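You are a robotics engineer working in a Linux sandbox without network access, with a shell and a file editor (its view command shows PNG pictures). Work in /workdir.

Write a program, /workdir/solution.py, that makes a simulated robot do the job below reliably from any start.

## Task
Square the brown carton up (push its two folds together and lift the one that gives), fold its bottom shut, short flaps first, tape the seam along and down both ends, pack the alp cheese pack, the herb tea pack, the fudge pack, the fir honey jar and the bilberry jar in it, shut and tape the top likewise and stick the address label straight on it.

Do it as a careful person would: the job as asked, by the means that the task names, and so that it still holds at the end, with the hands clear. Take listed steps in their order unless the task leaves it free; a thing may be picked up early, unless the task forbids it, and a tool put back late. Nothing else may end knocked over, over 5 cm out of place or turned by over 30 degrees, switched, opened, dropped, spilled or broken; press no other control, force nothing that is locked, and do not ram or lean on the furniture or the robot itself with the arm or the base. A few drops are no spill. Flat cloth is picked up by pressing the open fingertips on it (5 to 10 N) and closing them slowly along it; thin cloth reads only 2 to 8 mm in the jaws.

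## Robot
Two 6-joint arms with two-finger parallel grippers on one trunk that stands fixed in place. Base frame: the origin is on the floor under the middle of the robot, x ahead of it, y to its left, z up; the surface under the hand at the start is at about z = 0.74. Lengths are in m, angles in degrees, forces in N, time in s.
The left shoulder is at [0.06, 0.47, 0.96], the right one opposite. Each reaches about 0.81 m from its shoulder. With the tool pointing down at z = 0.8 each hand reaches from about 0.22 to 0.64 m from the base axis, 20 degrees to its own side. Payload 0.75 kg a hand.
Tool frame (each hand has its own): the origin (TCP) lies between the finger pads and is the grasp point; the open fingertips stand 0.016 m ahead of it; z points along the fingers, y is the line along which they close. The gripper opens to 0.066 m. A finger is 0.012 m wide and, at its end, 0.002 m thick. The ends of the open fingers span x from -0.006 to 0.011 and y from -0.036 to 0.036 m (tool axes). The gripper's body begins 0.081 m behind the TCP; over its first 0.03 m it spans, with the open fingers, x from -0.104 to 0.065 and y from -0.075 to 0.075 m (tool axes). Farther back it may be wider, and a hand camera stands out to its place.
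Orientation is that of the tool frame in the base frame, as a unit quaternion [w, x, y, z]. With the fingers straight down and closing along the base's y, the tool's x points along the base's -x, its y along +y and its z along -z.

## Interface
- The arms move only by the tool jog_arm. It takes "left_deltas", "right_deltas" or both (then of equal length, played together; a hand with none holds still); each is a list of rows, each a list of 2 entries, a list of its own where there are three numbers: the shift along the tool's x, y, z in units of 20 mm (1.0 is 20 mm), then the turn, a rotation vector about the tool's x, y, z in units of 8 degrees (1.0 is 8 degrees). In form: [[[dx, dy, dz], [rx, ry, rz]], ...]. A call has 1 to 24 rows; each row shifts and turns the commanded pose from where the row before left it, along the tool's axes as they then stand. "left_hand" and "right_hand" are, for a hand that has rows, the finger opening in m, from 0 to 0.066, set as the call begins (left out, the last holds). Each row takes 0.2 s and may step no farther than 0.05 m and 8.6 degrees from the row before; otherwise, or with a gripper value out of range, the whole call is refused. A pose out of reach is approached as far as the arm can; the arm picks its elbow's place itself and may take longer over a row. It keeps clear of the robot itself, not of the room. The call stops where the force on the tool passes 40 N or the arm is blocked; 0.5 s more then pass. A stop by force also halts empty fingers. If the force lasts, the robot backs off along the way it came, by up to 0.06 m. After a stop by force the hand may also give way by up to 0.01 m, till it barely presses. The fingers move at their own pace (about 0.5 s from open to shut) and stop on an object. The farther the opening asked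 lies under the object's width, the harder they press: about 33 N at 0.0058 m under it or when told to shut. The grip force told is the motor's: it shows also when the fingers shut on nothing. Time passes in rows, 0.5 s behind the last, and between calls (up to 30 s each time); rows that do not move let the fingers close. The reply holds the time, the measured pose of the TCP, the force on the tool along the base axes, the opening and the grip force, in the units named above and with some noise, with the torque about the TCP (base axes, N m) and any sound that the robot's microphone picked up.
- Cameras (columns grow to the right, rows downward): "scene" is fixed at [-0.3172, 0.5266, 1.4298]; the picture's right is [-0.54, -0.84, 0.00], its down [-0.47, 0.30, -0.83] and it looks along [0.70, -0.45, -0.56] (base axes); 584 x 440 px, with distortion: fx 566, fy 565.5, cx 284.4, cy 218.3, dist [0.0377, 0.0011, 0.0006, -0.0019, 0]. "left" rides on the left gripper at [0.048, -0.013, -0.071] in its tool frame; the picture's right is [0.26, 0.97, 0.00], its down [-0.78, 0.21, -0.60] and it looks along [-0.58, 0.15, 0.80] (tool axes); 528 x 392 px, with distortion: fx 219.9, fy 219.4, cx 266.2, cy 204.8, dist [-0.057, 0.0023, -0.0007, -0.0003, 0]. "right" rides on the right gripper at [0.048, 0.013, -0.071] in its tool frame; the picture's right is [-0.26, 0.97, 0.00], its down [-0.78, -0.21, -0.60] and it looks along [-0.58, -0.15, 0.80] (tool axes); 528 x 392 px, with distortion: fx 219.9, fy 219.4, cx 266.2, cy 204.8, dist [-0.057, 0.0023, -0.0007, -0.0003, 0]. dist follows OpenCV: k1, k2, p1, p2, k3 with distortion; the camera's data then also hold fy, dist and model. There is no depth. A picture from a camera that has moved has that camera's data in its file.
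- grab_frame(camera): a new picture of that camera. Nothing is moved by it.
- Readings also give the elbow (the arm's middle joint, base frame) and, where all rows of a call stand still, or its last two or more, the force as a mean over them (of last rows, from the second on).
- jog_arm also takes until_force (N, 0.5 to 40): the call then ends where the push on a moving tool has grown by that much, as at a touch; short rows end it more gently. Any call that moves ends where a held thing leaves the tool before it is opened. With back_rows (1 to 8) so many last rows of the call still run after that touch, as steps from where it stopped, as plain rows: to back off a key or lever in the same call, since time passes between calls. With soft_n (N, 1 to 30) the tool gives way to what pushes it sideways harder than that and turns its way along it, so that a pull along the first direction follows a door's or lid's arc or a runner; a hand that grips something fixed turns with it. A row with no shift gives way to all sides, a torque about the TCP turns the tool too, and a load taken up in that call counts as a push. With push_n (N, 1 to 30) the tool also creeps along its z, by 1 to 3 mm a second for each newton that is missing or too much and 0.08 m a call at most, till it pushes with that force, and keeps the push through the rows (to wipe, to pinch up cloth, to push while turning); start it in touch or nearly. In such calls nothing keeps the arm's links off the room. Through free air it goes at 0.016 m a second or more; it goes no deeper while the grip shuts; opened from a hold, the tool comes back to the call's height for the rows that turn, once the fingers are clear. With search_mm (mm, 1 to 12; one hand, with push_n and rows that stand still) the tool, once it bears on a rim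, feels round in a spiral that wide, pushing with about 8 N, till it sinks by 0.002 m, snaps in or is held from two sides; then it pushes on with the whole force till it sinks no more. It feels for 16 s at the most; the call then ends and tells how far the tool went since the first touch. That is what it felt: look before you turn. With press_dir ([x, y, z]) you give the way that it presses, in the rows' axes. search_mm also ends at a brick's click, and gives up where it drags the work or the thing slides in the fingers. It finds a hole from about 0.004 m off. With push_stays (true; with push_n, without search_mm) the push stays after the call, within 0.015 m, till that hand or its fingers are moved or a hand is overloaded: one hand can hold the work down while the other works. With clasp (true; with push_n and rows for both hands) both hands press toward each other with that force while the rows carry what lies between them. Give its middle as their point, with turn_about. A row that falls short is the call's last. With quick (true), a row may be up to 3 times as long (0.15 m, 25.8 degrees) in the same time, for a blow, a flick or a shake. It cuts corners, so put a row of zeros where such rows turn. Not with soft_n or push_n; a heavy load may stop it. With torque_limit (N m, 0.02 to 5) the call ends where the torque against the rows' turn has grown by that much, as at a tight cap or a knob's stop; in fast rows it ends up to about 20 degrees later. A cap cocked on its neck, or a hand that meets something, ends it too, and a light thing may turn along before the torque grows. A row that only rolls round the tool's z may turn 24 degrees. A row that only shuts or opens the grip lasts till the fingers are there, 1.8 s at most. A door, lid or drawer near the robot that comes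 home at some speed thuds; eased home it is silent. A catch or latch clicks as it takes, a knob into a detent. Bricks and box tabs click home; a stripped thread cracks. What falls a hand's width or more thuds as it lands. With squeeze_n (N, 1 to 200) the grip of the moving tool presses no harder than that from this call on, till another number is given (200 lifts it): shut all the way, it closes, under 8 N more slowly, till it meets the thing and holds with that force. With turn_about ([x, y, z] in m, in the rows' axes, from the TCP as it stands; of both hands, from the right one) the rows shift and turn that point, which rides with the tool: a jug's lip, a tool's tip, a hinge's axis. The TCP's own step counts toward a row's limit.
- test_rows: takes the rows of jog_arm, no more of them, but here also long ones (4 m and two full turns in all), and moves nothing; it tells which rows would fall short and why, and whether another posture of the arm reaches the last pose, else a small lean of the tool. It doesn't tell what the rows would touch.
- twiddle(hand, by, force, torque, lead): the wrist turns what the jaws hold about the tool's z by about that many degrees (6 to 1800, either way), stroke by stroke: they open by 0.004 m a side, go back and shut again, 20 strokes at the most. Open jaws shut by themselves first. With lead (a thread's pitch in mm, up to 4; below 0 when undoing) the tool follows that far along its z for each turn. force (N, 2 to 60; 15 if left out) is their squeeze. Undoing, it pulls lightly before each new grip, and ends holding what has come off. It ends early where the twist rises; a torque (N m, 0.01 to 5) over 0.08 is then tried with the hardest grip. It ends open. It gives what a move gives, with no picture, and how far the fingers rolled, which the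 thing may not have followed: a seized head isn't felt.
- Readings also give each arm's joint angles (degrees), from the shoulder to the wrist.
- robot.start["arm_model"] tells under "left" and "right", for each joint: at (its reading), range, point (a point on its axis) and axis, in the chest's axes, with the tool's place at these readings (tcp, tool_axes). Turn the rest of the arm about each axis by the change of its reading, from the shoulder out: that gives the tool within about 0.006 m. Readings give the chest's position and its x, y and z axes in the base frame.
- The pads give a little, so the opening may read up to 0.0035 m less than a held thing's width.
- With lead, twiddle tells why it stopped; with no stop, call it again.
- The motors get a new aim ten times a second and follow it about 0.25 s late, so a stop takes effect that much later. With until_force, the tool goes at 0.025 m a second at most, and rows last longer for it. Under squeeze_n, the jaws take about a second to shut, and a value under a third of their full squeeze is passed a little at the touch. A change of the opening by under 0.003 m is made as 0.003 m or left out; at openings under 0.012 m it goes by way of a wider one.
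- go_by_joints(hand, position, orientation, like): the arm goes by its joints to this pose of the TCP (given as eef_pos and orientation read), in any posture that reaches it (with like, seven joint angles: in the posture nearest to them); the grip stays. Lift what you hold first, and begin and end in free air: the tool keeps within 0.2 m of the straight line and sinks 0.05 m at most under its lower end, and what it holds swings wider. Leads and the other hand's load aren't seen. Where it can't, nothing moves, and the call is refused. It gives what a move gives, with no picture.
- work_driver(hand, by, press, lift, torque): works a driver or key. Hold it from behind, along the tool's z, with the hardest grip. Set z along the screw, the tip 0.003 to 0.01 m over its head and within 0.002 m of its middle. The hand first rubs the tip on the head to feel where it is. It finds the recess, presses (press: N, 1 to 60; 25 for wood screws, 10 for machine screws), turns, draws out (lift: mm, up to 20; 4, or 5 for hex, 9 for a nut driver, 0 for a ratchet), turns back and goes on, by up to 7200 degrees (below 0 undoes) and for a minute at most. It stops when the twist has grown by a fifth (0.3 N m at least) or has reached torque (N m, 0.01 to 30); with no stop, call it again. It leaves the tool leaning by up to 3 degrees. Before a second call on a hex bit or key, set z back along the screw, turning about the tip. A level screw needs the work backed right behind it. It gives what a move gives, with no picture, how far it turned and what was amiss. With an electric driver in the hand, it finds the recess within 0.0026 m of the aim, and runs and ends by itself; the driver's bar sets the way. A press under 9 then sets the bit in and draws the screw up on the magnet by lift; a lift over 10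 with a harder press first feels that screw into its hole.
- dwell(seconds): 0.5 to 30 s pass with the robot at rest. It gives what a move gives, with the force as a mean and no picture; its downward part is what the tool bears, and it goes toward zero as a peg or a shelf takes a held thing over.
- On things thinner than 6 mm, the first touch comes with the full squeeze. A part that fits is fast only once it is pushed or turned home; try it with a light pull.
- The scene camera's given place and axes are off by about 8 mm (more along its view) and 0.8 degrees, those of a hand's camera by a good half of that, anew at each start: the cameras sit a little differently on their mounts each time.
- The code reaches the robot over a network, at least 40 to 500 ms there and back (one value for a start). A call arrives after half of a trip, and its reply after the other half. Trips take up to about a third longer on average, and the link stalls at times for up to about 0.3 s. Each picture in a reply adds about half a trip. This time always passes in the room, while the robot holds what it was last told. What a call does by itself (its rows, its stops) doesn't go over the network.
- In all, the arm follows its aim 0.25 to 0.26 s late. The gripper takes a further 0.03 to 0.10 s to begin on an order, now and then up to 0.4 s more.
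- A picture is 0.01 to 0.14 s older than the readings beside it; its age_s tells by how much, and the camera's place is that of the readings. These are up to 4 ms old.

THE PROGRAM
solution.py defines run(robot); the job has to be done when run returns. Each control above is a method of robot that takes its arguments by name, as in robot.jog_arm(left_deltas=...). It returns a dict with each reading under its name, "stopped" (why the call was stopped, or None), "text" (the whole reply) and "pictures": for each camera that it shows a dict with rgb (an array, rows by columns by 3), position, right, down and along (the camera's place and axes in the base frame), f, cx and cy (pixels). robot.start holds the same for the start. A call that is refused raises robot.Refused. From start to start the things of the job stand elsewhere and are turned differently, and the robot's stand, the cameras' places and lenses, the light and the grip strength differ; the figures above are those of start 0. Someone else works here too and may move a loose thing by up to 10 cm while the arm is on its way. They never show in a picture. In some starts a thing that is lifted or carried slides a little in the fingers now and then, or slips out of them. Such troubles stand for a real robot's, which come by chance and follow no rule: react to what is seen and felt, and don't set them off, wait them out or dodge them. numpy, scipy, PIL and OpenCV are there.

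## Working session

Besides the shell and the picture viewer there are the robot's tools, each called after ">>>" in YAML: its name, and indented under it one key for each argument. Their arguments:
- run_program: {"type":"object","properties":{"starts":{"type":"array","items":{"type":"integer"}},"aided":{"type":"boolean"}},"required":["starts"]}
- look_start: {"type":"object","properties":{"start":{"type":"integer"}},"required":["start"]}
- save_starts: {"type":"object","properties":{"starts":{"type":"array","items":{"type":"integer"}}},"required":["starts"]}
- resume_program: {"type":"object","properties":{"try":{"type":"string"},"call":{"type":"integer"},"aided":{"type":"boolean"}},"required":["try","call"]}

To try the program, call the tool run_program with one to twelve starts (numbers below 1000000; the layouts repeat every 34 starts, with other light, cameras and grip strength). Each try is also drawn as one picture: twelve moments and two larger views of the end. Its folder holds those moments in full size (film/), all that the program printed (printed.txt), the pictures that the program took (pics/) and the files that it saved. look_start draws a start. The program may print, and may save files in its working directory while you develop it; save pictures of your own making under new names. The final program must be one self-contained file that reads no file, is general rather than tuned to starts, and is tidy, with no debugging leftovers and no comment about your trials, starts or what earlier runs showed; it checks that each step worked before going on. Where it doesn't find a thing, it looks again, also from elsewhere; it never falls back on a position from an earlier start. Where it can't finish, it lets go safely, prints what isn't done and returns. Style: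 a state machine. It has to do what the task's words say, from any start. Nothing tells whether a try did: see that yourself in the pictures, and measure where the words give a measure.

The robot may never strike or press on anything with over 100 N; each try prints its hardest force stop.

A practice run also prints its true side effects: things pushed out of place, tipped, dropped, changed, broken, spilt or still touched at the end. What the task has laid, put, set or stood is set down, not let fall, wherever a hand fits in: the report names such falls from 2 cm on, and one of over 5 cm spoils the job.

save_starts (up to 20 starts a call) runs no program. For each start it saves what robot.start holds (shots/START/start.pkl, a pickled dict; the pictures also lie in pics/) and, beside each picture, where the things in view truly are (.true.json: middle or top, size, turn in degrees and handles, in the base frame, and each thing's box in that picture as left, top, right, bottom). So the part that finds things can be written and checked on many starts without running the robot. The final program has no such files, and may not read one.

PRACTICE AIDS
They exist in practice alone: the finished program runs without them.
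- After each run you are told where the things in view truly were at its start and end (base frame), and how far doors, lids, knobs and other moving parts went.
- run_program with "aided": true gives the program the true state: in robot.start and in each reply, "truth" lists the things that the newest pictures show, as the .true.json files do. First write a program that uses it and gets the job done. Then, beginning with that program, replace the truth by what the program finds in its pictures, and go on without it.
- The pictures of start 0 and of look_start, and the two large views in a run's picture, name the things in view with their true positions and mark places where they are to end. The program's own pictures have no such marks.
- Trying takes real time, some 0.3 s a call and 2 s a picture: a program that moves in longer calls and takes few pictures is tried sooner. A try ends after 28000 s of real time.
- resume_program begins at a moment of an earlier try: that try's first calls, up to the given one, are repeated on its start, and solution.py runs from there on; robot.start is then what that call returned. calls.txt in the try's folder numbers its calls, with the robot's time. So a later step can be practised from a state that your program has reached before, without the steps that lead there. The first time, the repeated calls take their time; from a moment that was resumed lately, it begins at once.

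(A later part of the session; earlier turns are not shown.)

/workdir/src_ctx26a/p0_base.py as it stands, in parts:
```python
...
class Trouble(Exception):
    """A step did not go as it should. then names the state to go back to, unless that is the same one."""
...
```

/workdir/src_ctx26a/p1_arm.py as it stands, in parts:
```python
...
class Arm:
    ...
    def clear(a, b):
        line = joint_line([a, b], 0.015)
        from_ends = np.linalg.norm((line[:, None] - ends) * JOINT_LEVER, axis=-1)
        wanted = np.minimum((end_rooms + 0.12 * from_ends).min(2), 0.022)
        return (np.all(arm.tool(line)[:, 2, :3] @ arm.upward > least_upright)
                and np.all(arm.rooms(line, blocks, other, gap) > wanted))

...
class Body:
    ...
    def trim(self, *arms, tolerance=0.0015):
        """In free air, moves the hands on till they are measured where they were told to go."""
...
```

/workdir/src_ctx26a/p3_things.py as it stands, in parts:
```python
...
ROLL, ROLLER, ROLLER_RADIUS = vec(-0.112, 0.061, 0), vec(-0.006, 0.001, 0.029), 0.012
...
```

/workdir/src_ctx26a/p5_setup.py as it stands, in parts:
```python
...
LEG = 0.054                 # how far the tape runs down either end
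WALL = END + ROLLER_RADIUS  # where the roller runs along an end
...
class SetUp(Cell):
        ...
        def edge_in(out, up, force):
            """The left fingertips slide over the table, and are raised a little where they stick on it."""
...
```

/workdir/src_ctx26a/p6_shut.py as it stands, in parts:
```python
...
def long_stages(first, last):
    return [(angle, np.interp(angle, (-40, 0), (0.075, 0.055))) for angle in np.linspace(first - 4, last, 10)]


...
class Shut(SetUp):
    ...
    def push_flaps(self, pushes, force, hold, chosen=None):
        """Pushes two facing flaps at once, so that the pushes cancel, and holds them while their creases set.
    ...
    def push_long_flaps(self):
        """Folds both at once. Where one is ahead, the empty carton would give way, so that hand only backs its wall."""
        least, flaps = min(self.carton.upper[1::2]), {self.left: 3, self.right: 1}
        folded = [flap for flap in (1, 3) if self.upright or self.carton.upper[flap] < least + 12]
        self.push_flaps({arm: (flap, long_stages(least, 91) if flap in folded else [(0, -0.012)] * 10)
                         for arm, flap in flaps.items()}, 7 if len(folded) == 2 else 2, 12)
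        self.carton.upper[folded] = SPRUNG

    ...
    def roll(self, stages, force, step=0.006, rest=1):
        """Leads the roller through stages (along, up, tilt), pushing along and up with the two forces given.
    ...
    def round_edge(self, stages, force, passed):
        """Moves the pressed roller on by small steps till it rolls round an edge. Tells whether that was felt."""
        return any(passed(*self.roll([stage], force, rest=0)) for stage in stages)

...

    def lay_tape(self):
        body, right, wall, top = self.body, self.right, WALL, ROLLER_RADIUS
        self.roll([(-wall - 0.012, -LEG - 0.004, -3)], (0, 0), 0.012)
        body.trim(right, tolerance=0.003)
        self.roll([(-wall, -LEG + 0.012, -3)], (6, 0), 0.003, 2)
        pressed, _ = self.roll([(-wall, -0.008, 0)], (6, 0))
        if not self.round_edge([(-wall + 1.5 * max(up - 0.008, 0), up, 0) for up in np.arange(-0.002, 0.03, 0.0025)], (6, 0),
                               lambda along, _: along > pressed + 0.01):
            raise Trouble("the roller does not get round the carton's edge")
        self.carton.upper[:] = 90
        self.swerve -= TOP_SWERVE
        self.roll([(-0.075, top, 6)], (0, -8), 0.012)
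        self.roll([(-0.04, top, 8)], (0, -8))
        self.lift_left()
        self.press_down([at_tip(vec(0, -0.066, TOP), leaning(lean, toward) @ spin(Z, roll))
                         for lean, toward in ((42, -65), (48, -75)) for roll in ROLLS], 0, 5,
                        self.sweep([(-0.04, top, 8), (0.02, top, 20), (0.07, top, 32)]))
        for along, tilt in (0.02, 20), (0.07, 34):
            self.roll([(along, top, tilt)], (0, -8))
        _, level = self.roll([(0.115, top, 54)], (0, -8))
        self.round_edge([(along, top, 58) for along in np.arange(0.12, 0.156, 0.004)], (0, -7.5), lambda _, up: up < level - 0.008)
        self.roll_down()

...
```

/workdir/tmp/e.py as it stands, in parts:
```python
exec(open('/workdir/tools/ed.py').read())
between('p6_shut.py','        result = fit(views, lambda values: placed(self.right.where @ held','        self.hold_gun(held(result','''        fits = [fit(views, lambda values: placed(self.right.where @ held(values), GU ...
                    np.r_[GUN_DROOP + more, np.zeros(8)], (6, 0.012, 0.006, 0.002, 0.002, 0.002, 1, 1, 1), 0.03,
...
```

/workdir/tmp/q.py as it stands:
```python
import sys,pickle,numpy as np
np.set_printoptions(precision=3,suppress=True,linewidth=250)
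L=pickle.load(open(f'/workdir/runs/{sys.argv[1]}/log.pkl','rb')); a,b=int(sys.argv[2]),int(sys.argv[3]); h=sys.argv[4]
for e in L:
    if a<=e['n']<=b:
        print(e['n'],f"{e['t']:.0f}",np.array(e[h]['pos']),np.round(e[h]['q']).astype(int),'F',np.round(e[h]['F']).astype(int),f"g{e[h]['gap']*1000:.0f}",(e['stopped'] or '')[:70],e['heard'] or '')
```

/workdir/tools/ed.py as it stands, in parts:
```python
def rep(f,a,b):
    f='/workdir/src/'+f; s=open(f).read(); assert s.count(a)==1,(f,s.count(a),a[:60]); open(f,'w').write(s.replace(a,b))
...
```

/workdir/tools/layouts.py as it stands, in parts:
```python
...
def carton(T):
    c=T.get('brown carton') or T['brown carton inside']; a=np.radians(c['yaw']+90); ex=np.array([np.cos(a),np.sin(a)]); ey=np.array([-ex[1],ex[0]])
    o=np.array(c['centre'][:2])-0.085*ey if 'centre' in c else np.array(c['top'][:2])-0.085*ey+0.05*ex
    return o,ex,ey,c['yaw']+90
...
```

```bash
cd /workdir && sed -n 260,523p src/p5_setup.py
```

```text
        self.body.grip(self.right, GUN_GAP)
        self.body.move({self.right: shifted(self.right.target, 0.09 * Z)})
        self.find_thing(self.gun, self.right, 0.26)

    def drag_flat(self, place):
        """Presses the open fingertips on the flat carton and draws it to a place. If it has sprung open, they first press it flat."""
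        body, flat, starts, ends = self.body, on_table(*self.flat), {}, {}
        arc = [flat[:3, :3] @ (0, 1 - cos(shear), sin(shear)) * 0.17
               for shear in np.linspace(self.carton.shear if self.carton else 0, 0, 5 if self.carton else 1)]
        for arm in self.arms:
            def way(along, across, roll):
                hand = at_tip(vec(along, -across * arm.mirror, 0.017), spin(Z, roll) @ DOWN)
                return [shifted(flat @ hand, arc[0]), flat @ hand, on_table(*place + 0.12 * (place - self.flat)) @ hand]

            options = itertools.product((0.02, -0.03, -0.09), (0.11, 0.15), (0, -60 * arm.mirror))
            _, starts[arm], ends[arm] = way(*self.choose(arm, way, options, self.blocks(carton=False),
                                                         lambda along, *_: 3 * abs(along), gap=0.04))
        self.approach({arm: shifted(starts[arm], arc[0]) for arm in self.arms}, dict.fromkeys(self.arms, 0.04),
                      dict.fromkeys(self.arms, 0.05 * Z), self.confirm_carton)
        if self.carton:
            body.move({arm: [shifted(starts[arm], shift) for shift in arc] for arm in self.arms}, step=0.012)
        gone = body.feel(dict.fromkeys(self.arms, -Z), 0.02)
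        body.stay(*self.arms, push=dict.fromkeys(self.arms, -10 * Z))
        body.move({arm: shifted(ends[arm], gone[arm]) for arm in self.arms}, step=0.006, turn=1.5)
        body.move({arm: [shifted(arm.where, shift) for shift in arc[-2::-1] + [arc[0] + 0.05 * Z]] for arm in self.arms},
                  push=dict.fromkeys(self.arms, 0 * Z))
        if self.carton:
            self.carton.frame = on_table(*place) @ np.linalg.inv(flat) @ self.carton.frame
        self.flat = place

    def make_room(self):
        """Shifts the tape gun and the flat carton where they would be in the way of squaring."""
        self.gun_home = self.gun_home or self.gun.moved(np.zeros(3))
        self.find_gun()
        self.find_lying()
        if self.carton and self.carton.shear > RAISED:
            return "true_up"
        for thing in self.goods:
            if np.all(np.abs(within(on_table(*self.flat), thing.frame[:3, 3])[:2]) < (STANDING + 0.015, FOLD + 0.015)):
                with suppress(Trouble):
                    self.find_thing(thing, self.left)       # the carton must have pushed it aside
        for movable in [self.gun], []:
            place = self.squaring_place(*movable)
            aside, cost = self.gun_place(self.hindrance(place))
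            say('room', place - self.flat, aside - self.gun.place, round(cost, 2))
            if np.isfinite(cost):
                break
        self.shift_gun(aside)
        for _ in range(2):
            if np.any(np.abs(place - self.flat) > (0.009, 0.009, 4)):
                self.drag_flat(place)
                self.find_lying()

    def square(self):
        """Pushes the folds together and lifts the right one till the walls stand, then sets their creases.

        A carton that has sprung half open is first pressed down with the right hand's inner finger,
        which brings its fold level with the outer one.
        """
        body, left, right = self.body, self.left, self.right
        sprung = self.carton.shear if self.carton else 0
        flat, blocks, options, opened = on_table(*self.flat), self.blocks(carton=False), {}, 5 if sprung else 2
        for arm, (way, choices, gap) in zip(self.arms, fold_ways(flat, 4 if sprung else 15, (0, -20)[:1 + (self.attempt > 1)])):
            liked = vec(options.get(left, choices[0])[0], choices[0][1] - 9 * (self.attempt % 2), choices[0][2])
            options[arm] = self.choose(arm, way, choices, blocks,
                                       lambda *option: np.abs(option[:3] - liked) @ (12, 0.01, 0.005), gap=gap)
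        inward = {arm: arm.mirror * flat[:3, 1] for arm in self.arms}
        errors = {arm: 0 * Z for arm in self.arms}
        say(options.values())

        def hands(shear, out=0.0, up=(0, 0)):
            return {arm: shifted(way(flat, shear, left_fold(flat, shear), *options[arm]), errors[arm] - out * inward[arm] + lift * Z)
                    for arm, way, lift in zip(self.arms, (left_at_fold, right_at_fold), up)}

        def squeeze(force, shear=0):
            return {left: (force + 2 * (shear > 54)) * inward[left] - 2 * Z,
                    right: force * (cos(0.41 * shear) * inward[right] - sin(0.41 * shear) * Z)}

        def edge_in(out, up, force):
            """The left fingertips slide over the table, and are raised a little where they stick on it."""
            for _ in range(3):
                body.move(hands(opened, out, (0, up)), step=0.003, rest=2, push=squeeze(force, opened))
                if body.force(left)[2] < 13:
                    break
                say('stuck', body.force(left))
                errors[left] += 0.0012 * Z
                body.move(hands(opened, out + 0.005, (0, up)), step=0.004, rest=0)

        def touch(higher):
            for out, up in (0.014, 0.005), (0.01, 0.003), (0.006, 0.001):
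                edge_in(out, higher + up, 0)
                body.settle(right)
            say('right high', (right.where - right.target)[2, 3])
            if (right.where - right.target)[2, 3] > 0.003:
                body.trim(right)
            edge_in(0, higher, 1)
            body.stay(left, right, rows=3, rest=2, push=squeeze(7, opened))
            ahead = {arm: (arm.where - arm.target)[:3, 3] @ inward[arm] for arm in self.arms}
            say('ahead', *ahead.values(), right.tip)
            if sum(ahead.values()) > 0.01:
                raise Trouble("a finger missed its fold")
            for arm in self.arms:
                errors[arm] += np.clip(ahead[arm], -0.008, 0.008) * inward[arm]

        def gives(higher, hardest):
            touch(higher)
            body.move(hands(opened, 0, (0, higher + 0.01)), step=0.004, push=squeeze(9))
            body.stay(left, right, rows=2, rest=2, push=squeeze(hardest))
            for shear, force in (15, hardest - 2), (30, 8):
                body.move(hands(shear), step=0.012, rest=2, push=squeeze(force, shear))
            lag = sum((arm.target - arm.where)[:3, 3] @ inward[arm] for arm in self.arms)
            say('lag', round(lag, 4), wall())
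            if lag < -0.014:
                raise Trouble("a finger slipped off its fold")
            if lag > 0.007:
                body.move(hands(opened), step=0.012, push=squeeze(5))
                body.move(hands(opened, 0.008), rows=3, push=squeeze(0))
            return lag <= 0.007

        def stands_alone(press):
            """Whether the right finger, pressing the carton on the table, keeps it open as the left hand gives way."""
            for out, down, more in (0, 0, 0), (0.018, 0.008, 3):
                body.move({left: shifted(hands(84)[left], -out * inward[left] - down * Z), right: right.target}, step=0.006,
                          rows=3, rest=2, push={left: 0 * Z, right: inward[right] - (press + more) * Z})
                say('press', press + more, body.force(right))
                if body.force(right)[2] < 8.5:
                    return False
            return True

        starts = hands(opened, 0.008, (0.003, -0.007))
        if sprung:
            flattening = [right_at_fold(flat, shear, FOLD - 0.016, *options[right]) for shear in np.linspace(sprung, opened, 6)]
            starts[right] = flattening[0]
        self.approach(starts, {left: 0, right: OPEN}, {arm: -0.07 * starts[arm][:3, 2] for arm in self.arms},
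                      self.confirm_carton, 0.012)
        if sprung:
            body.move({right: flattening}, step=0.012)
        for arm, gone in body.feel({left: -Z} if sprung else {left: -Z, right: -Z}, 0.016).items():
            errors[arm] += gone + 0.003 * Z
        say('table', *errors.values())
        if max(errors[left][2], errors[right][2]) > 0.0055:
            raise Trouble("a finger came down on the carton")
        if not any(gives(*way) for way in FOLD_TRIES[self.attempt:self.attempt + 2]):
            raise Trouble("the folds do not give")
        for shear, force in (42, 6), (54, 4), (64, 4), (74, 3), (84, 3):
            body.move(hands(shear), step=0.012, rest=0, push=squeeze(force, shear))
        if not any(stands_alone(press) for press in (6, 9, 12, 15, 18)):
            body.move({arm: [hands(shear)[arm] for shear in (74, 64, 54, 42, 30)] for arm in self.arms}, step=0.012, push=squeeze(2))
            raise Trouble("the carton does not stay under the finger")
        body.move({left: [shifted(left.target, up * Z - out * inward[left]) for out, up in ((0.004, 0.004), (0.012, 0.058))]}, step=0.01)
        self.carton = Carton(squared(flat))
        self.travel({left: RESTING})
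        if body.force(right)[2] < 5:
            raise Trouble("the carton has slipped from under the finger")
        self.bend_walls(lambda shear: hands(shear)[right], 84, 137, 24)

    def bend_walls(self, hand, start, extreme, hold):
        """Leads the top corner on past square and keeps it there for some rows, while the creases take a set."""
        self.body.move({self.right: [hand(shear) for shear in np.linspace(start, extreme, 5)[1:]]}, step=0.012,
                       rest=hold, push={self.right: max(self.right.push[2], -8) * Z})
        back = [shifted(hand(90 + share * (extreme - 90)), up * Z)
                for share, up in ((0.68, 0.001), (0.35, 0.003), (0.05, 0.012), (-0.15, 0.04))]
        self.body.move({self.right: back}, step=0.015, push={self.right: 0 * Z})

    def true_up(self):
        """Bends the walls again, one way or the other, till they stand square by themselves."""
        right = self.right
        for hold in 40, 80, 0:
            self.find_lying()
            opened, flat = self.carton.shear if self.carton else 0, on_table(*self.flat)
            if opened <= RAISED:
                raise Trouble("the walls have sunk back", then="make_room")
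            if abs(opened - 92) < (3.5 if hold and not self.attempt else 6 + self.attempt):
                return
            if not hold:
                raise Trouble("the walls do not stay square")
            extreme = 137 if opened < 90 else 50

            def hand(shear, *option):
                return right_at_fold(flat, shear, FOLD + 0.008, *option) @ pose(-0.003 * Z)

            option = self.choose(right, lambda *option: [hand(shear, *option) for shear in np.linspace(opened, extreme, 4)],
                                 fold_ways(flat, late_swings=(0, -20))[1][1], self.blocks(carton=False),
                                 lambda along, _, late_swing, *__: 20 * abs(along) - late_swing / 50, gap=OPEN)
            self.travel({self.left: RESTING})
            self.approach({right: shifted(hand(opened, *option), 0.005 * Z)}, {right: OPEN}, {right: 0.04 * Z}, self.confirm_carton)
            self.body.move({right: hand(opened, *option)}, rows=4, push={right: -6 * Z})
            self.bend_walls(lambda shear: hand(shear, *option), opened, extreme, hold)
            self.carton.shear = 90

    def taping_costs(self, frames):
        """How hard it is for the right arm to tape a carton in each of some frames."""
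        stages = [(-WALL - 0.04, -0.02, 0), (-WALL, -LEG, -3), (0, 0.012, 15), (0.152, 0.012, 58), (WALL, -0.012, 63),
                  (WALL, -LEG, 63), (WALL + 0.04, -0.01, 40), (WALL + 0.02, 0.05, 25)]
        guns = np.array(frames)[:, None] @ np.array([shifted(roller_at(*stage), -2 * wrist_flex(stage[2]) * Y) for stage in stages])
        grips = [gun_in_hand(GUN_DROOP + more) for more in (-4, 4)] if self.held is None else [self.held]
        hands = guns[:, int(self.held is not None):, None] @ np.linalg.inv(grips)
        margins = self.right.joints(hands.reshape(-1, 4, 4))[1].reshape(len(guns), -1).min(1)
        balls = GUN_BALLS[:, :3] @ np.swapaxes(guns[..., :3, :3], -1, -2) + guns[..., None, :3, 3]
        clear = np.min([(block.distance(balls) - GUN_BALLS[:, 3]).min((1, 2))
                        for block in self.blocks(self.gun, carton=False) + ROBOT_BLOCKS], 0)
        return np.maximum(1 - margins / 10, 0) ** 2 + np.maximum(1 - clear / 0.015, 0) ** 2

    def standing_costs(self, frames):
        """How bad some frames are for the carton to stand in, the tape gun's place apart."""
        return (crowding(footprints(frames), self.blocks(self.gun, carton=False))
                + np.maximum((self.edge + 0.09 - np.array(frames)[:, 0, 3]) / 0.025, 0) ** 2)

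    def work_places(self):
        """Frames in which the carton stands near the middle and is easy to tape, and how much worse each is than the best."""
        wanted, height = (TOP_PLACE, SITTING) if self.upright else (BOTTOM_PLACE, STANDING)
        places = vec(*itertools.product(np.arange(33, 44) / 100, np.arange(-10, 9) / 100, (140, 145, 150, 155, 158, 161)))
        frames = pose(np.c_[places[:, :2], np.full(len(places), TABLE + height)], spin(Z, places[:, 2]))
        costs = self.taping_costs(frames) + self.standing_costs(frames) + np.linalg.norm((places - wanted) * (6, 4, 0.015), axis=1)
        costs -= costs.min()
        return frames[costs < 3], costs[costs < 3]

    def work_place(self):
        """The frame in which the carton is to be worked on. It leaves room to take the tape gun and to put it back."""
        frames, costs = self.work_places()
        outlines = footprints(frames)
        if self.upright:
            costs += np.min([cost + crowding(outlines, gun_room(gun)) for gun, cost in self.homes()], 0).clip(0, 1.5)
        return frames[np.argmin(costs + crowding(outlines, gun_room(self.gun)))]

    def carry_carton(self, *courses):
        """Takes the carton by its flap at +y, leads it through the frames of the first course that is easy, and sets it down."""
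        body, left = self.body, self.left
        self.travel({self.right: RESTING})
        course, *grip = self.choose(left, lambda course, *grip: carrying(courses[course], *grip),
                                    [(course, *grip) for course in range(len(courses)) for grip in FLAP_GRIPS],
                                    self.blocks(carton=False), lambda course, *grip: 0.6 * course + grip_dislike(*grip),
                                    gap=0.04, other=self.right.balls(RESTING))
        frames, poses = courses[course], carrying(courses[course], *grip)
        say('carry', course, grip)
        self.approach({left: poses[1]}, {left: 0.04}, {left: (poses[0] - poses[1])[:3, 3]}, self.confirm_carton)
        body.grip(left, 0, squeeze_n=200)
        if not 0.0005 < body.opening(left) < 0.006:
            raise Trouble("the flap is not in the hand")
        try:
            body.move({left: poses[2:4]}, step=0.015, turn=4, rest=0, push={left: 1.5 * Z})
            body.move({left: poses[4:-1]}, step=0.015, turn=4, rest=3)
        finally:
            self.carton.frame = frames[np.argmin(np.linalg.norm(np.array(poses[1:])[:, :3, 3] - left.where[:3, 3], axis=1))]
        body.move({left: shifted(poses[-1], 0.003 * Z)}, step=0.006, rest=2, push={left: 0 * Z})
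        body.grip(left, 0.03)
        body.move({left: shifted(left.target @ pose(-0.06 * Z), 0.02 * Z)}, step=0.015)

    def stand_up(self):
        """Takes the lying carton by its uppermost bottom flap and stands it on its other end."""
        goal = self.work_place()
        self.carry_carton(*(standing_up(self.carton.frame, goal, early) for early in (0, 10, 20)))
        self.carton = Carton(goal, self.carton.shear)
        self.inspect(0.025)

    def find_fallen(self):
        """After a mishap, finds out how the carton has come to rest, and names the state to go on with."""
        centre, seam = self.carton.frame[:2, 3], 130 + wrap(azimuth(self.carton.frame[:3, 0]) - 130, 180)
        guesses = [("true_up", Carton(lying((*centre, self.flat[2] + turn), 90))) for turn in (0, 60)]
        guesses += [("fold_short_flaps", Carton(on_table(*centre, yaw) @ pose(STANDING * Z))) for yaw in (seam, 140)]
        state, self.carton = self.likeliest(guesses)
        if state == "true_up":
            self.flat = flat_of(self.carton)
        return state
```

```bash
cd /workdir && sed -n 1803,1806p runs/105_start182/solution.py | cut -c1-150; python3 tmp/q.py 105_start182 69 82 left | cut -c1-150; python3 tmp/q.py 105_start182 77 82 right | cut -c1-150; echo; python3 tmp/q.py 105_start182 112 125 left | cut -c1-150; grep -c stuck runs/10[35]_*/printed.txt runs/09[6-9]_*/printed.txt | grep -v ":0" | tr '\n' ' '
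```

```text
        def gives(higher, hardest):
            touch(higher)
            body.move(hands(opened, 0, (0, higher + 0.01)), step=0.004, push=squeeze(9))
69 113 [0.318 0.211 0.813] [ 32  14   0 137  83  26 146] F [-2  2  2] g0  
70 114 [0.316 0.213 0.817] [ 31  13   0 137  82  26 147] F [ 2 -1 -3] g0  
71 117 [0.326 0.175 0.759] [ 37  27   0 130 103  23 130] F [-1  2  2] g0  
72 118 [0.326 0.175 0.756] [ 37  28   0 130 104  23 129] F [-3  4  5] g0  
73 119 [0.326 0.174 0.756] [ 37  28   0 130 105  23 127] F [-9 16 20] g0  
74 120 [0.326 0.174 0.756] [ 37  28   0 130 105  23 127] F [-9 15 20] g0  
75 121 [0.325 0.175 0.756] [ 37  28   0 130 103  23 130] F [ 2  0 -3] g0  
76 123 [0.322 0.18  0.756] [ 36  27   0 132 104  23 128] F [ 2 -4 -1] g0  
77 124 [0.325 0.177 0.756] [ 37  27   0 131 104  23 128] F [-2  3  1] g0  
78 126 [0.325 0.177 0.756] [ 37  28   0 131 103  23 130] F [-10  16  19] g0  
79 127 [0.322 0.18  0.756] [ 37  27   0 131 103  23 129] F [ 3 -2 -3] g0  
80 128 [0.325 0.176 0.756] [ 37  27   0 131 103  22 130] F [-2  4  5] g0  
81 130 [0.325 0.171 0.759] [ 38  27   0 130 102  22 132] F [-1 -2  7] g9 stopped in row 5 (left hand): the force on the tool passed its limit a 
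82 131 [0.326 0.172 0.759] [ 38  27   0 130 102  22 132] F [ 1 -1  0] g0  
77 124 [ 0.414 -0.234  0.779] [ 26  30   0 107  24  40   1] F [-4 -2  1] g66  
78 126 [ 0.413 -0.23   0.776] [ 27  30   0 107  24  40   3] F [-2 -2  1] g66  
79 127 [ 0.412 -0.233  0.775] [ 27  30   0 107  24  40   3] F [ 2  2 -2] g66  
80 128 [ 0.413 -0.23   0.775] [ 27  30   0 107  24  40   3] F [-4 -3  2] g66  
81 130 [ 0.411 -0.225  0.774] [ 28  31   0 107  24  40   3] F [-1 -1  0] g66 stopped in row 5 (left hand): the force on the tool passed its limit a 
82 131 [ 0.412 -0.225  0.774] [ 28  31   0 107  24  40   3] F [ 0  0 -1] g66  

112 170 [0.315 0.211 0.815] [ 32  13   0 138  83  25 147] F [ 2 -2 -3] g0  
113 173 [0.324 0.172 0.757] [ 38  27   0 131 105  22 129] F [-2  2  2] g0  
114 174 [0.324 0.172 0.756] [ 38  28   0 130 106  23 127] F [-6 10 14] g0  
115 175 [0.325 0.172 0.756] [ 38  28   0 130 106  23 127] F [-5  9 12] g0  
116 176 [0.325 0.172 0.756] [ 38  28   0 130 106  23 127] F [ 2  0 -3] g0  
117 178 [0.321 0.178 0.756] [ 37  27   0 132 106  23 126] F [ 3 -3 -1] g0  
118 179 [0.322 0.175 0.756] [ 38  27   0 131 105  22 128] F [-3  5  7] g0  
119 180 [0.323 0.175 0.756] [ 38  27   0 131 106  22 126] F [-8 16 18] g0  
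120 182 [0.322 0.176 0.756] [ 37  27   0 131 104  23 128] F [ 3 -2  0] g0  
121 183 [0.324 0.172 0.756] [ 38  28   0 131 105  23 128] F [-6 10 14] g0  
122 184 [0.321 0.176 0.756] [ 37  27   0 131 105  23 128] F [ 2 -3 -3] g0  
123 185 [0.323 0.173 0.756] [ 38  28   0 131 104  22 129] F [-6 10 13] g0  
124 187 [0.324 0.169 0.759] [ 38  27   0 130 103  22 131] F [ 0 -2  2] g0 stopped in row 5 (left hand): the force on the tool passed its limit a 
125 188 [0.324 0.17  0.759] [ 38  27   0 130 103  22 131] F [ 0 -2  2] g0  
runs/105_start182/printed.txt:6 runs/096_start126/printed.txt:1 runs/098_start138/printed.txt:2 
```

```bash
cd /workdir && for r in 180 182; do awk '/ fold_short_flaps/{c++} c>=2' runs/105_start$r/printed.txt | sed -n '1,/place_for_taping/p' | grep -v "confirm" | cut -c1-215 | head -40; echo; done; grep -l "fold the long flaps: the arm stopped" runs/09*/printed.txt runs/10*/printed.txt
```

```text
[659 1019s] fold_short_flaps
[664 1028s] box [0.369 -0.018 0.798] az 154 sh 92 [-43 -43 -44 -43] sup 0.91 | true [0.361 -0.015 0.797] az 154 up 1.00 bT-44 bW92 fB90 fT-45 lT-45 lW88 rT-45 rW88
[664 1028s] flaps [-43 -43.045 -43 -43.198]
[664 1028s] box [0.369 -0.019 0.798] az 154 sh 92 [-43 -43 -43 -46] sup 0.92 | true [0.361 -0.015 0.797] az 154 up 1.00 bT-44 bW92 fB90 fT-45 lT-45 lW88 rT-45 rW88
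[664 1028s] dict_values([(0, 0.35, 0, 90), (0, 0.1, 0.5, 270)]) 0.91
[676 1059s] held [0.361 -0.016 0.797] az 154 up 1.00 bB90 bW92 fT-45 lB90 lT125 lW88 rB90 rT120 rW88 [array([3., -2., 2]), array([-3., 4., 4])]
[682 1067s] box [0.37 -0.02 0.798] az 154 sh 93 [75 -44 72 -44] sup 0.85 | true [0.361 -0.015 0.797] az 154 up 1.00 bT-44 bW92 fB90 fT-45 lT73 lW88 rT69 rW88
[682 1067s] flaps [74 -44.463 71 -44.109]
[682 1067s] box [0.37 -0.02 0.798] az 154 sh 93 [74 -44 71 -44] sup 0.85 | true [0.361 -0.015 0.797] az 154 up 1.00 bT-44 bW92 fB90 fT-45 lT73 lW88 rT69 rW88
[682 1067s] fold_long_flaps
[686 1069s] box [0.37 -0.021 0.798] az 154 sh 93 [75 -44 72 -44] sup 0.86 | true [0.361 -0.015 0.797] az 154 up 1.00 bT-44 bW92 fB90 fT-45 lT73 lW88 rT69 rW88
[686 1069s] flaps [75.163 -43 71.84 -43 ]
[686 1069s] box [0.37 -0.021 0.798] az 154 sh 93 [75 -44 72 -44] sup 0.86 | true [0.361 -0.015 0.797] az 154 up 1.00 bT-44 bW92 fB90 fT-45 lT73 lW88 rT69 rW88
[686 1069s] dict_values([(-0.024, 0.35, 180), (0, 0.65, -0.25, 0)]) 1.08
[699 1094s] held [0.361 -0.016 0.797] az 154 up 1.00 bB90 bT81 bW92 fB90 fT-45 lT107 rB90 rT104 rW88 [array([-3., 3., -8]), array([1., -0., 0])]
[706 1104s] box [0.369 -0.021 0.798] az 153 sh 92 [86 45 91 -46] sup 0.91 | true [0.361 -0.016 0.797] az 154 up 1.00 bB90 bT42 bW92 fB90 fT-45 lT84 lW88 rT89 rW88
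[706 1104s] flaps [86.327 47 90.822 -46 ]
[706 1104s] box [0.368 -0.021 0.798] az 153 sh 92 [86 45 91 -46] sup 0.90 | true [0.361 -0.016 0.797] az 154 up 1.00 bB90 bT42 bW92 fB90 fT-45 lT84 lW88 rT89 rW88
[706 1104s] dict_values([(0, 0.35, 0.5, 270), (0, 0.35, -0.25, 90)]) 0.63
While trying to fold the long flaps: the arm stopped: stopped in row 19 (right hand): the force on the tool passed its limit at 40 N (the readings are from after the stop); the commanded pose is now the measured one
[713 1122s] TROUBLE [('fold_long_flaps', 2133), ('push_long_flaps', 2120), ('push_flaps', 2052)]
[717 1128s] bring_back
[721 1134s] box [0.363 -0.041 0.798] az 160 sh 92 [88 44 91 -37] sup 0.84 | true [0.355 -0.035 0.797] az 161 up 1.00 bB90 bT42 bW92 fT-10 lT84 rB90 rT89 rW88
[721 1134s] fold_long_flaps
[725 1140s] box [0.364 -0.041 0.798] az 161 sh 92 [86 43 91 -35] sup 0.82 | true [0.355 -0.035 0.797] az 161 up 1.00 bT42 bW92 fB90 fT-10 lT84 lW88 rB90 rT89 rW88
[725 1140s] flaps [86.238 44 90.611 -10 ]
[725 1140s] box [0.364 -0.041 0.798] az 161 sh 92 [86 43 91 -8] sup 0.93 | true [0.355 -0.035 0.797] az 161 up 1.00 bT42 bW92 fB90 fT-10 lT84 lW88 rB90 rT89 rW88
[725 1140s] dict_values([(0, 0.35, 0.5, 270), (0, 0.35, -0.25, 90)]) 0.68
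[732 1157s] held [0.354 -0.054 0.797] az 165 up 1.00 bB90 bT90 bW92 fT90 lT90 rB90 rT90 rW88 [array([6., 4., 0]), array([2., -2., -2])]
[738 1162s] box [0.361 -0.059 0.798] az 165 sh 91 [92 50 90 51] sup 0.94 | true [0.353 -0.054 0.797] az 165 up 1.00 bB90 bT50 bW92 fB90 fT49 lT89 lW88 rB90 rT89 rW88
[738 1162s] flaps [91.7 50 90.442 50 ]
[738 1162s] box [0.361 -0.059 0.798] az 165 sh 91 [92 50 90 51] sup 0.94 | true [0.353 -0.054 0.797] az 165 up 1.00 bB90 bT50 bW92 fB90 fT49 lT89 lW88 rB90 rT89 rW88
[738 1162s] place_for_taping

[610 1002s] fold_short_flaps
[615 1013s] box [0.355 -0.059 0.798] az 148 sh 93 [-46 -44 -43 -42] sup 0.85 | true [0.352 -0.058 0.797] az 149 up 1.00 bB90 bT-45 bW92 fB90 fT-43 lB90 lT-45 lW88
[615 1013s] flaps [-46 -43.795 -43 -41.971]
[615 1013s] box [0.355 -0.059 0.798] az 148 sh 93 [-46 -44 -43 -42] sup 0.84 | true [0.352 -0.058 0.797] az 149 up 1.00 bB90 bT-45 bW92 fB90 fT-43 lB90 lT-45 lW88
[615 1013s] dict_values([(0, 0.1, 0, 90), (0, 0.35, 0.25, 270)]) 0.82
[627 1045s] held [0.351 -0.058 0.798] az 149 up 1.00 bB90 bW92 fB90 lB90 lT127 lW88 rB90 rT121 rW88 [array([2., -1., 0]), array([-1., 4., 7])]
[633 1054s] box [0.355 -0.061 0.798] az 148 sh 92 [75 -44 72 -43] sup 0.84 | true [0.351 -0.059 0.797] az 149 up 1.00 bT-45 bW92 fT-43 lT74 lW88 rB90 rT70 rW88
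[633 1054s] flaps [74 -44.164 71 -42.964]
[633 1054s] box [0.355 -0.06 0.798] az 148 sh 92 [74 -44 71 -43] sup 0.84 | true [0.351 -0.059 0.797] az 149 up 1.00 bT-45 bW92 fT-43 lT74 lW88 rB90 rT70 rW88
[633 1054s] fold_long_flaps
[637 1057s] box [0.355 -0.06 0.798] az 149 sh 92 [75 -44 72 -43] sup 0.84 | true [0.352 -0.058 0.797] az 149 up 1.00 bT-45 bW92 fT-43 lB90 lT74 lW88 rT70 rW88
[637 1057s] flaps [74.978 -46 71.975 -43 ]
[637 1057s] box [0.355 -0.06 0.798] az 149 sh 92 [75 -44 72 -43] sup 0.84 | true [0.352 -0.058 0.797] az 149 up 1.00 bT-45 bW92 fT-43 lB90 lT74 lW88 rT70 rW88
[637 1057s] dict_values([(-0.024, 0.35, 180), (0, 0.65, -0.25, 0)]) 1.1
[654 1084s] held [0.351 -0.059 0.797] az 149 up 1.00 bB90 bT82 bW92 fB90 fT-43 lT102 rB90 rT98 rW88 [array([-1., 2., -1]), array([-2., -1., 2])]
[661 1093s] box [0.354 -0.06 0.798] az 148 sh 92 [84 42 90 -42] sup 0.85 | true [0.351 -0.058 0.797] az 149 up 1.00 bB90 bT41 bW92 fB90 fT-43 lT84 lW88 rT89 rW88
[661 1093s] flaps [83.813 44 90.36 -43 ]
[661 1093s] box [0.354 -0.06 0.798] az 148 sh 92 [84 42 90 -42] sup 0.85 | true [0.351 -0.058 0.797] az 149 up 1.00 bB90 bT41 bW92 fB90 fT-43 lT84 lW88 rT89 rW88
[661 1093s] dict_values([(0, 0.35, 0.5, 270), (0, 0.35, -0.25, 90)]) 0.71
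While trying to fold the long flaps: the arm stopped: stopped in row 17 (right hand): the force on the tool passed its limit at 40 N (the readings are from after the stop); the commanded pose is now the measured one
[668 1112s] TROUBLE [('fold_long_flaps', 2133), ('push_long_flaps', 2120), ('push_flaps', 2052)]
[672 1118s] bring_back
[676 1121s] box [0.353 -0.073 0.798] az 151 sh 92 [84 42 91 -40] sup 0.67 | true [0.351 -0.072 0.797] az 151 up 1.00 bT41 bW92 fT-6 lT84 lW88 rB90 rT89 rW88
[676 1121s] box [0.353 -0.073 0.798] az 151 sh 92 [84 42 91 -40] sup 0.68 | true [0.351 -0.072 0.797] az 151 up 1.00 bT41 bW92 fT-6 lT84 lW88 rB90 rT89 rW88
[676 1121s] box [0.353 -0.073 0.798] az 151 sh 92 [84 42 91 -40] sup 0.67 | true [0.351 -0.072 0.797] az 151 up 1.00 bT41 bW92 fT-6 lT84 lW88 rB90 rT89 rW88
[676 1121s] fold_long_flaps
[680 1126s] box [0.353 -0.073 0.798] az 151 sh 92 [84 42 90 -48] sup 0.69 | true [0.351 -0.072 0.797] az 151 up 1.00 bT41 bW92 fT-6 lT84 lW88 rB90 rT89 rW88
[680 1126s] box [0.353 -0.073 0.798] az 151 sh 92 [84 42 90 -47] sup 0.70 | true [0.351 -0.072 0.797] az 151 up 1.00 bT41 bW92 fT-6 lT84 lW88 rB90 rT89 rW88
[680 1126s] box [0.353 -0.074 0.798] az 151 sh 92 [84 42 90 -48] sup 0.70 | true [0.351 -0.072 0.797] az 151 up 1.00 bT41 bW92 fT-6 lT84 lW88 rB90 rT89 rW88
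[680 1126s] flaps [84.274 41 90.274 -4 ]
[680 1126s] box [0.352 -0.073 0.798] az 151 sh 92 [84 42 90 -5] sup 0.81 | true [0.351 -0.072 0.797] az 151 up 1.00 bT41 bW92 fT-6 lT84 lW88 rB90 rT89 rW88
[680 1126s] dict_values([(0, 0.35, 0.5, 270), (0, 0.35, -0.25, 90)]) 0.7
[687 1144s] held [0.344 -0.089 0.797] az 156 up 1.00 bB90 bT90 bW92 fT90 lT90 lW88 rB90 rT90 rW88 [array([4., 3., 1]), array([-0., -1., -1])]
[693 1149s] box [0.346 -0.09 0.798] az 156 sh 91 [85 51 89 50] sup 0.87 | true [0.344 -0.089 0.797] az 156 up 1.00 bB90 bT50 bW92 fB90 fT50 lT88 lW88 rB90 rT88 rW88
[693 1149s] flaps [85.16 50 89.368 50 ]
[693 1149s] box [0.346 -0.09 0.798] az 156 sh 91 [85 51 89 50] sup 0.87 | true [0.344 -0.089 0.797] az 156 up 1.00 bB90 bT50 bW92 fB90 fT50 lT88 lW88 rB90 rT88 rW88
[693 1149s] place_for_taping

runs/095_start112/printed.txt
runs/105_start180/printed.txt
runs/105_start182/printed.txt
```

```bash
cd /workdir && python3 tmp/q.py 105_start180 707 716 right | cut -c1-130; python3 tmp/q.py 105_start180 711 716 left | cut -c1-130; echo; python3 tmp/q.py 105_start182 662 671 right | cut -c1-130;  python3 tmp/q.py 105_start182 666 671 left | cut -c1-130; ls runs/105_start180/pics | awk -F_ '$1>=706 && $1<=722' | tr '\n' ' '; grep -h -A1 "dict_values(\[(0, 0.[0-9]*, [-0-9.]*, [0-9]*), (0, 0.[0-9]*, [-0-9.]*, [0-9]*)\])" runs/103_*/printed.txt | grep dict_values | awk '{$1="";$2=""; print}' | sed -E 's/ [0-9.]+$//' | sort | uniq -c | sort -rn | head -12
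```

```text
707 1112 [ 0.287 -0.18   0.946] [  40   -1    0  118   27   54 -125] F [-2 -1  0] g0  
711 1114 [ 0.285 -0.181  0.905] [  40    3    0  122   30   48 -129] F [1 0 1] g0  
712 1118 [ 0.343 -0.074  0.915] [  46   22    0   92   25   56 -116] F [3 3 3] g0 stopped in row 19 (right hand): the force on the
713 1122 [ 0.295 -0.158  0.919] [  42    5    0  116   29   50 -125] F [4 3 0] g0  
714 1124 [ 0.293 -0.159  0.92 ] [  42    4    0  116   29   50 -125] F [ 2  3 -1] g0  
715 1126 [ 0.293 -0.159  0.92 ] [  42    4    0  116   29   50 -125] F [ 3  2 -2] g0  
716 1127 [ 0.293 -0.16   0.92 ] [  42    4    0  116   29   50 -125] F [ 3  2 -2] g0  
711 1114 [0.435 0.147 0.895] [ 36  18   0 104  23  33 -16] F [ 2 -1  2] g0  
712 1118 [0.405 0.049 0.906] [50 24  0 93  6 34 12] F [2 1 0] g0 stopped in row 19 (right hand): the force on the tool passed its 
713 1122 [0.419 0.122 0.907] [ 40  17   0 102  20  34 -10] F [ 0 -1  1] g0  
714 1124 [0.414 0.12  0.906] [ 40  17   0 102  20  35 -10] F [ 4 -3 -1] g0  
715 1126 [0.406 0.139 0.981] [ 39   8   0 100  16  46  -5] F [-1  0 -2] g0  
716 1127 [0.406 0.139 0.981] [ 39   8   0 100  16  46  -5] F [ 1 -1 -2] g0  

662 1102 [ 0.262 -0.209  0.948] [  41  -10    0  126   25   52 -119] F [0 1 2] g0  
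666 1104 [ 0.263 -0.209  0.909] [  40   -5    0  130   29   45 -124] F [1 0 3] g0  
667 1108 [ 0.33  -0.109  0.911] [  45   15    0  104   25   50 -114] F [3 3 1] g0 stopped in row 17 (right hand): the force on the
668 1112 [ 0.274 -0.19   0.925] [  42   -4    0  125   27   47 -120] F [4 3 0] g0  
669 1114 [ 0.272 -0.192  0.93 ] [  42   -5    0  126   27   47 -120] F [3 2 0] g0  
670 1116 [ 0.271 -0.193  0.93 ] [  42   -5    0  126   27   47 -120] F [ 2  2 -1] g0  
671 1117 [ 0.271 -0.193  0.93 ] [  42   -5    0  126   27   47 -120] F [ 4  2 -2] g0  
666 1104 [0.443 0.097 0.911] [ 39  22   0  95  27  36 -13] F [0 0 1] g0  
667 1108 [0.403 0.006 0.918] [51 28  0 84 11 36 11] F [ 4 -2  1] g0 stopped in row 17 (right hand): the force on the tool passed i
668 1112 [0.425 0.073 0.922] [42 22  0 93 24 37 -7] F [ 2 -3  0] g0  
669 1114 [0.422 0.074 0.924] [42 22  0 93 25 38 -8] F [ 3 -3 -1] g0  
670 1116 [0.413 0.091 1.   ] [41 14  0 90 21 49 -4] F [ 0 -1 -2] g0  
671 1117 [0.414 0.091 1.001] [41 14  0 90 21 49 -4] F [ 1  0 -3] g0  
708_left.json 708_left.png 709_right.json 709_right.png 710_scene.json 710_scene.png 712_left.json 712_left.png 713_right.json 713_right.png 714_scene.json 714_scene.png 716_left.json 716_left.png 717_right.json 717_right.png 718_scene.json 718_scene.png 722_left.json 722_left.png      12   dict_values([(0, 0.35, 0.5, 270), (0, 0.35, -0.25, 90)])
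      9   dict_values([(0, 0.65, 0.5, 270), (0, 0.1, -0.25, 270)])
      7   dict_values([(0, 0.35, 0.25, 270), (0, 0.1, -0.25, 90)])
      7   dict_values([(0, 0.35, 0, 135), (0, 0.1, 0, 225)])
      7   dict_values([(0, 0.1, 0, 90), (0, 0.35, 0.5, 270)])
      7   dict_values([(0, 0.1, 0, 135), (0, 0.35, 0.5, 225)])
      6   dict_values([(0, 0.35, 0, 135), (0, 0.1, 0.25, 225)])
      4   dict_values([(0, 0.1, 0, 180), (0, 0.1, 0.25, 90)])
      3   dict_values([(0, 0.35, 0, 90), (0, 0.1, 0.5, 270)])
      2   dict_values([(0, 0.35, 0, 270), (0, 0.35, 0, 270)])
      2   dict_values([(0, 0.1, 0.25, 270), (0, 0.35, -0.25, 270)])
      1   dict_values([(0, 0.35, 0, 135), (0, 0.1, 0.5, 225)])
```

```bash
cd /workdir && cat > tmp/rip.py <<'E'
import glob,re,sys
for f in sorted(glob.glob('runs/09[0-9]_*/printed.txt')+glob.glob('runs/10[0-9]_*/printed.txt')):
    cur=None
    for l in open(f):
        m=re.match(r'\[(\d+) \d+s\] \[(-?[\d.]+) +(-?[\d.]+) +(-?[\d.]+) *\] *(.*?) *true \[(.*?)\] own \[(.*?)\].*F \[(.*?)\]',l)
        if m:
            a,u=float(m[2]),float(m[3])
            if a==-0.148: cur=[]; n=m[1]
            if cur is not None and a<-0.13 and len(cur)<4: cur.append(f"{m[5].count('rip')}{'S' if 'snap' in m[5] else ''}"+(f" ({m[6]}|{m[7].split()[0]})" if len(cur)==1 else ''))
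        m=re.search(r'far end \[(.*)\]',l)
        if m and cur: print(f[5:-12],n,cur[1:],m[1]); cur=None
E
python3 tmp/rip.py | awk '{print}' | cut -c1-110 | tail -n 75
```

```text
096_start125 196 ['1 (-137 5 -41|-121)', '1', '0'] 36 34 36 40
096_start125 588 ['1 (-138 9 -49|-121)', '1', '0'] 52 53 54 55
096_start126 213 ['1 (-136 3 -41|-120)', '1', '0'] 27 26 34 32
096_start126 602 ['1 (-138 3 -48|-118)', '1', '0'] 44 50 47 47
096_start127 200 ['1 (-137 4 -40|-119)', '1', '0'] 41 40 41 42
096_start127 590 ['1 (-137 9 -48|-118)', '1', '0'] 52 51 55 53
096_start128 190 ['1 (-138 2 -46|-124)', '1', '0'] 29 30 28 31
096_start128 593 ['1 (-138 5 -45|-122)', '1', '0'] 57 52 53 53
096_start129 281 ['1 (-138 4 -37|-120)', '1', '1'] 24 25 24 23
096_start129 685 ['1 (-137 7 -49|-120)', '1', '0'] 33 33 35 35
096_start130 232 ['1 (-136 0 -39|-119)', '1', '1'] 25 23 25 25
096_start130 635 ['2S (-137 6 -51|-118)', '1', '1'] 51 49 53 50
096_start131 225 ['1 (-137 6 -49|-124)', '1', '1'] 48 45 45 46
096_start131 696 ['3S (-137 10 -52|-122)', '1', '1'] 55 54 53 52
096_start132 230 ['1 (-138 7 -42|-118)', '1', '0'] 27 27 28 32
096_start132 649 ['1 (-138 6 -50|-118)', '1', '0'] 49 49 52 52
096_start133 230 ['1 (-138 -2 -44|-121)', '1', '0'] 31 31 32 34
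096_start133 635 ['3S (-138 5 -50|-120)', '1', '1'] 56 54 53 53
096_start134 222 ['0 (-139 5 -53|-124)', '1', '1'] 38 40 40 45
096_start134 627 ['2S (-138 6 -53|-115)', '1', '1'] 52 52 52 52
098_start135 208 ['1 (-138 3 -34|-124)', '1', '0'] 30 29 29 30
098_start135 618 ['2S (-138 11 -53|-119)', '1', '1'] 47 48 55 51
098_start136 214 ['1 (-138 5 -43|-121)', '1', '0'] 42 36 28 30
098_start136 681 ['1 (-138 7 -48|-117)', '1', '0'] 47 46 55 56
098_start137 227 ['1 (-136 2 -42|-115)', '1', '0'] 36 40 43 43
098_start137 645 ['1 (-138 5 -49|-115)', '1', '0'] 50 49 56 53
098_start139 233 ['1 (-137 1 -41|-121)', '1', '0'] 47 46 46 46
098_start139 637 ['2S (-137 6 -52|-120)', '1', '0'] 53 54 53 52
098_start140 225 ['1 (-138 5 -42|-119)', '1', '0'] 28 27 27 25
098_start140 782 ['1 (-136 4 -44|-118)', '1', '0'] 35 35 37 39
098_start141 217 ['1 (-136 2 -40|-120)', '1', '0'] 29 30 32 38
098_start141 612 ['2S (-137 3 -49|-118)', '1', '0'] 52 50 54 55
098_start142 204 ['1 (-140 3 -50|-117)', '1', '0'] 45 43 45 45
098_start142 607 ['1 (-136 7 -53|-116)', '1S', '1'] 57 50 52 54
098_start144 263 ['1 (-136 4 -43|-117)', '1', '0'] 35 34 38 38
098_start144 694 ['1 (-138 9 -49|-116)', '1', '1'] 51 50 50 54
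098_start155 238 ['1 (-138 -3 -39|-123)', '1', '0'] 36 34 38 40
098_start155 664 ['1 (-138 7 -46|-119)', '1', '0'] 51 51 51 49
098_start158 217 ['1 (-138 2 -37|-122)', '1', '1'] 30 33 34 35
098_start158 618 ['1 (-137 7 -48|-121)', '1', '0'] 44 49 45 49
098_start163 264 ['1 (-138 1 -40|-117)', '1', '0'] 23 20 19 19
098_start163 685 ['1 (-137 6 -47|-116)', '1', '0'] 29 28 29 35
101_start171 217 ['1 (-137 3 -40|-122)', '1', '1'] 31 36 38 44
101_start171 614 ['1 (-138 7 -46|-119)', '1', '0'] 52 49 50 52
101_start173 231 ['1 (-137 2 -49|-121)', '1', '1'] 50 46 44 47
101_start173 621 ['1 (-137 7 -49|-118)', '1', '0'] 56 54 55 51
102_start173 353 ['1 (-137 1 -43|-123)', '1', '1'] 46 42 47 47
102_start173 475 ['1 (-137 -0 -37|-123)', '1', '1'] 46 45 45 51
102_start173 588 ['1 (-138 -1 -42|-124)', '1', '1'] 43 42 47 44
103_start180 265 ['0 (-136 1 -46|-114)', '1', '0'] 50 46 48 50
103_start181 225 ['1 (-138 3 -47|-121)', '1', '0'] 28 28 34 40
103_start181 661 ['1 (-136 3 -46|-119)', '1', '0'] 50 50 55 50
103_start183 180 ['1 (-137 5 -41|-121)', '1', '1'] 20 20 22 23
103_start183 576 ['1 (-138 3 -38|-122)', '1', '0'] 44 42 45 50
103_start185 212 ['1 (-138 5 -42|-122)', '1', '0'] 35 37 37 44
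103_start185 596 ['3S (-138 9 -51|-120)', '1', '0'] 56 54 52 58
103_start186 333 ['1 (-137 4 -51|-115)', '1', '0'] 37 38 40 40
103_start186 753 ['1 (-138 8 -51|-117)', '1', '0'] 54 50 48 49
103_start187 221 ['1 (-138 4 -40|-115)', '1', '0'] 37 36 39 43
103_start187 637 ['1 (-136 8 -47|-115)', '1', '1'] 55 54 53 54
103_start188 205 ['1 (-137 6 -40|-120)', '1', '1'] 29 29 33 34
103_start188 596 ['1 (-137 5 -51|-116)', '1', '0'] 52 51 53 53
103_start190 203 ['1 (-136 -2 -42|-120)', '1', '0'] 24 26 32 35
103_start190 608 ['1 (-137 -1 -39|-120)', '1', '0'] 47 47 51 50
103_start191 215 ['1 (-137 5 -41|-120)', '1', '0'] 36 35 35 37
103_start191 611 ['2S (-137 9 -51|-118)', '1', '0'] 48 48 50 49
103_start191 720 ['1 (-138 7 -50|-119)', '1', '1'] 49 49 49 50
103_start192 211 ['1 (-138 8 -41|-116)', '1', '0'] 32 33 34 38
103_start192 632 ['1 (-137 8 -47|-117)', '1', '0'] 50 50 50 54
103_start193 215 ['1 (-139 3 -42|-122)', '1', '0'] 31 33 36 39
103_start193 617 ['1 (-136 4 -48|-118)', '1', '0'] 53 53 54 53
105_start180 230 ['0 (-136 2 -46|-116)', '0', '0'] 1 1 1 1
105_start180 343 ['1 (-137 -1 -43|-116)', '1', '0'] 45 45 45 46
105_start182 293 ['1 (-138 7 -42|-121)', '1', '0'] 20 21 23 24
105_start182 747 ['1 (-137 6 -47|-118)', '1', '0'] 48 43 50 53
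```

```bash
cd /workdir && grep -n "sounds" src/p*.py | cut -c1-170; cat tools/res.py; cat exp/x.py; python3 - <<'E'
exec(open('/workdir/tools/ed.py').read())
rep('p5_setup.py',"errors[left] += 0.0012 * Z","errors[left] += 0.002 * Z")
rep('p5_setup.py',"""            edge_in(0, higher, 1)
""","""            edge_in(0.003, higher, 0.5)
            edge_in(0, higher, 1)
""")
rep('p6_shut.py',"""        self.push_flaps({arm: (flap, long_stages(least, 91) if flap in folded else [(0, -0.012)] * 10)
""","""        self.push_flaps({arm: (flap, long_stages(self.carton.upper[flap], 91) if flap in folded else [(0, -0.012)] * 10)
""")
rep('p6_shut.py',"""    def lay_tape(self):
        body, right, wall, top = self.body, self.right, WALL, ROLLER_RADIUS
        self.roll([(-wall - 0.012, -LEG - 0.004, -3)], (0, 0), 0.012)
        body.trim(right, tolerance=0.003)
        self.roll([(-wall, -LEG + 0.012, -3)], (6, 0), 0.003, 2)
        pressed, _ = self.roll([(-wall, -0.008, 0)], (6, 0))
        if not self.round_edge([(-wall + 1.5 * max(up - 0.008, 0), up, 0) for up in np.arange(-0.002, 0.03, 0.0025)], (6, 0),
                               lambda along, _: along > pressed + 0.01):
            raise Trouble("the roller does not get round the carton's edge")
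        self.carton.upper[:] = 90
""","""    def roll_up(self):
        \"\"\"Rolls the tape up the far end and round its edge. It is pressed on harder till it is heard to come off the roll.\"\"\"
        for force in 6, 8, 10:
            self.roll([(-WALL - 0.012, -LEG - 0.004, -3)], (0, 0), 0.012)
            self.body.trim(self.right, tolerance=0.003)
            self.body.sounds.clear()
            self.roll([(-WALL, -LEG + 0.012, -3)], (force, 0), 0.003, 2)
            pressed, _ = self.roll([(-WALL, -0.008, 0)], (force, 0))
            if any("rip" in sound for sound in self.body.sounds):
                break
            self.roll([(-WALL - 0.012, -0.012, 0)], (0, 0))
        else:
            raise Trouble("the tape does not take on the carton's end")
        if not self.round_edge([(-WALL + 1.5 * max(up - 0.008, 0), up, 0) for up in np.arange(-0.002, 0.03, 0.0025)], (force, 0),
                               lambda along, _: along > pressed + 0.01):
            raise Trouble("the roller does not get round the carton's edge")

    def lay_tape(self):
        top = ROLLER_RADIUS
        self.roll_up()
        self.carton.upper[:] = 90
""")
E
grep -n "def lay_tape" -A18 src/p6_shut.py | grep -n "wall\|body\.\|right"
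```

```text
src/p1_arm.py:228:        self.sounds = []
src/p1_arm.py:239:            self.sounds.append(str(reply["heard"]))
"""res.py RUN_startN:call[:until[:state]] ... : builds a solution.py that resumes whichever of these moments it is started from"""
import sys,pickle,os
rows=[]
for a in sys.argv[1:]:
    p=a.split(':')+['','']; L=pickle.load(open(f'/workdir/runs/{p[0]}/log.pkl','rb')); e=[e for e in L if e['n']<=int(p[1])][-1]
    assert os.path.exists(f'/workdir/runs/{p[0]}/snap_{p[1]}.pkl'),a
    rows.append((list(map(float,e['left']['pos']))+list(map(float,e['right']['pos']))+[e['t']/1000],p[0],int(p[1]),p[2] or 'done',p[3] or None))
extra=open('/workdir/exp/x.py').read() if os.environ.get('X') else 'fix=None\n'
open('/workdir/exp/r.py','w').write(extra+f'''def main(robot):
    s=robot.start; here=np.r_[s['left_eef_pos'],s['right_eef_pos'],s['time']/1000]
    _,run,call,until,state=min({rows!r},key=lambda r:np.linalg.norm(here-r[0]))
    print('RESUME',run,call); drive(robot,(run,call),until=until,state=state,fix=fix)
''')
os.system('bash /workdir/tools/mk.sh r')
def fix(job):
    orig=Shut.check_tape
    def check(s):
        r=orig(s)
        if s.attempt<3: raise Trouble("forced", then="place_for_taping")
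        return r
    Shut.check_tape=check
```

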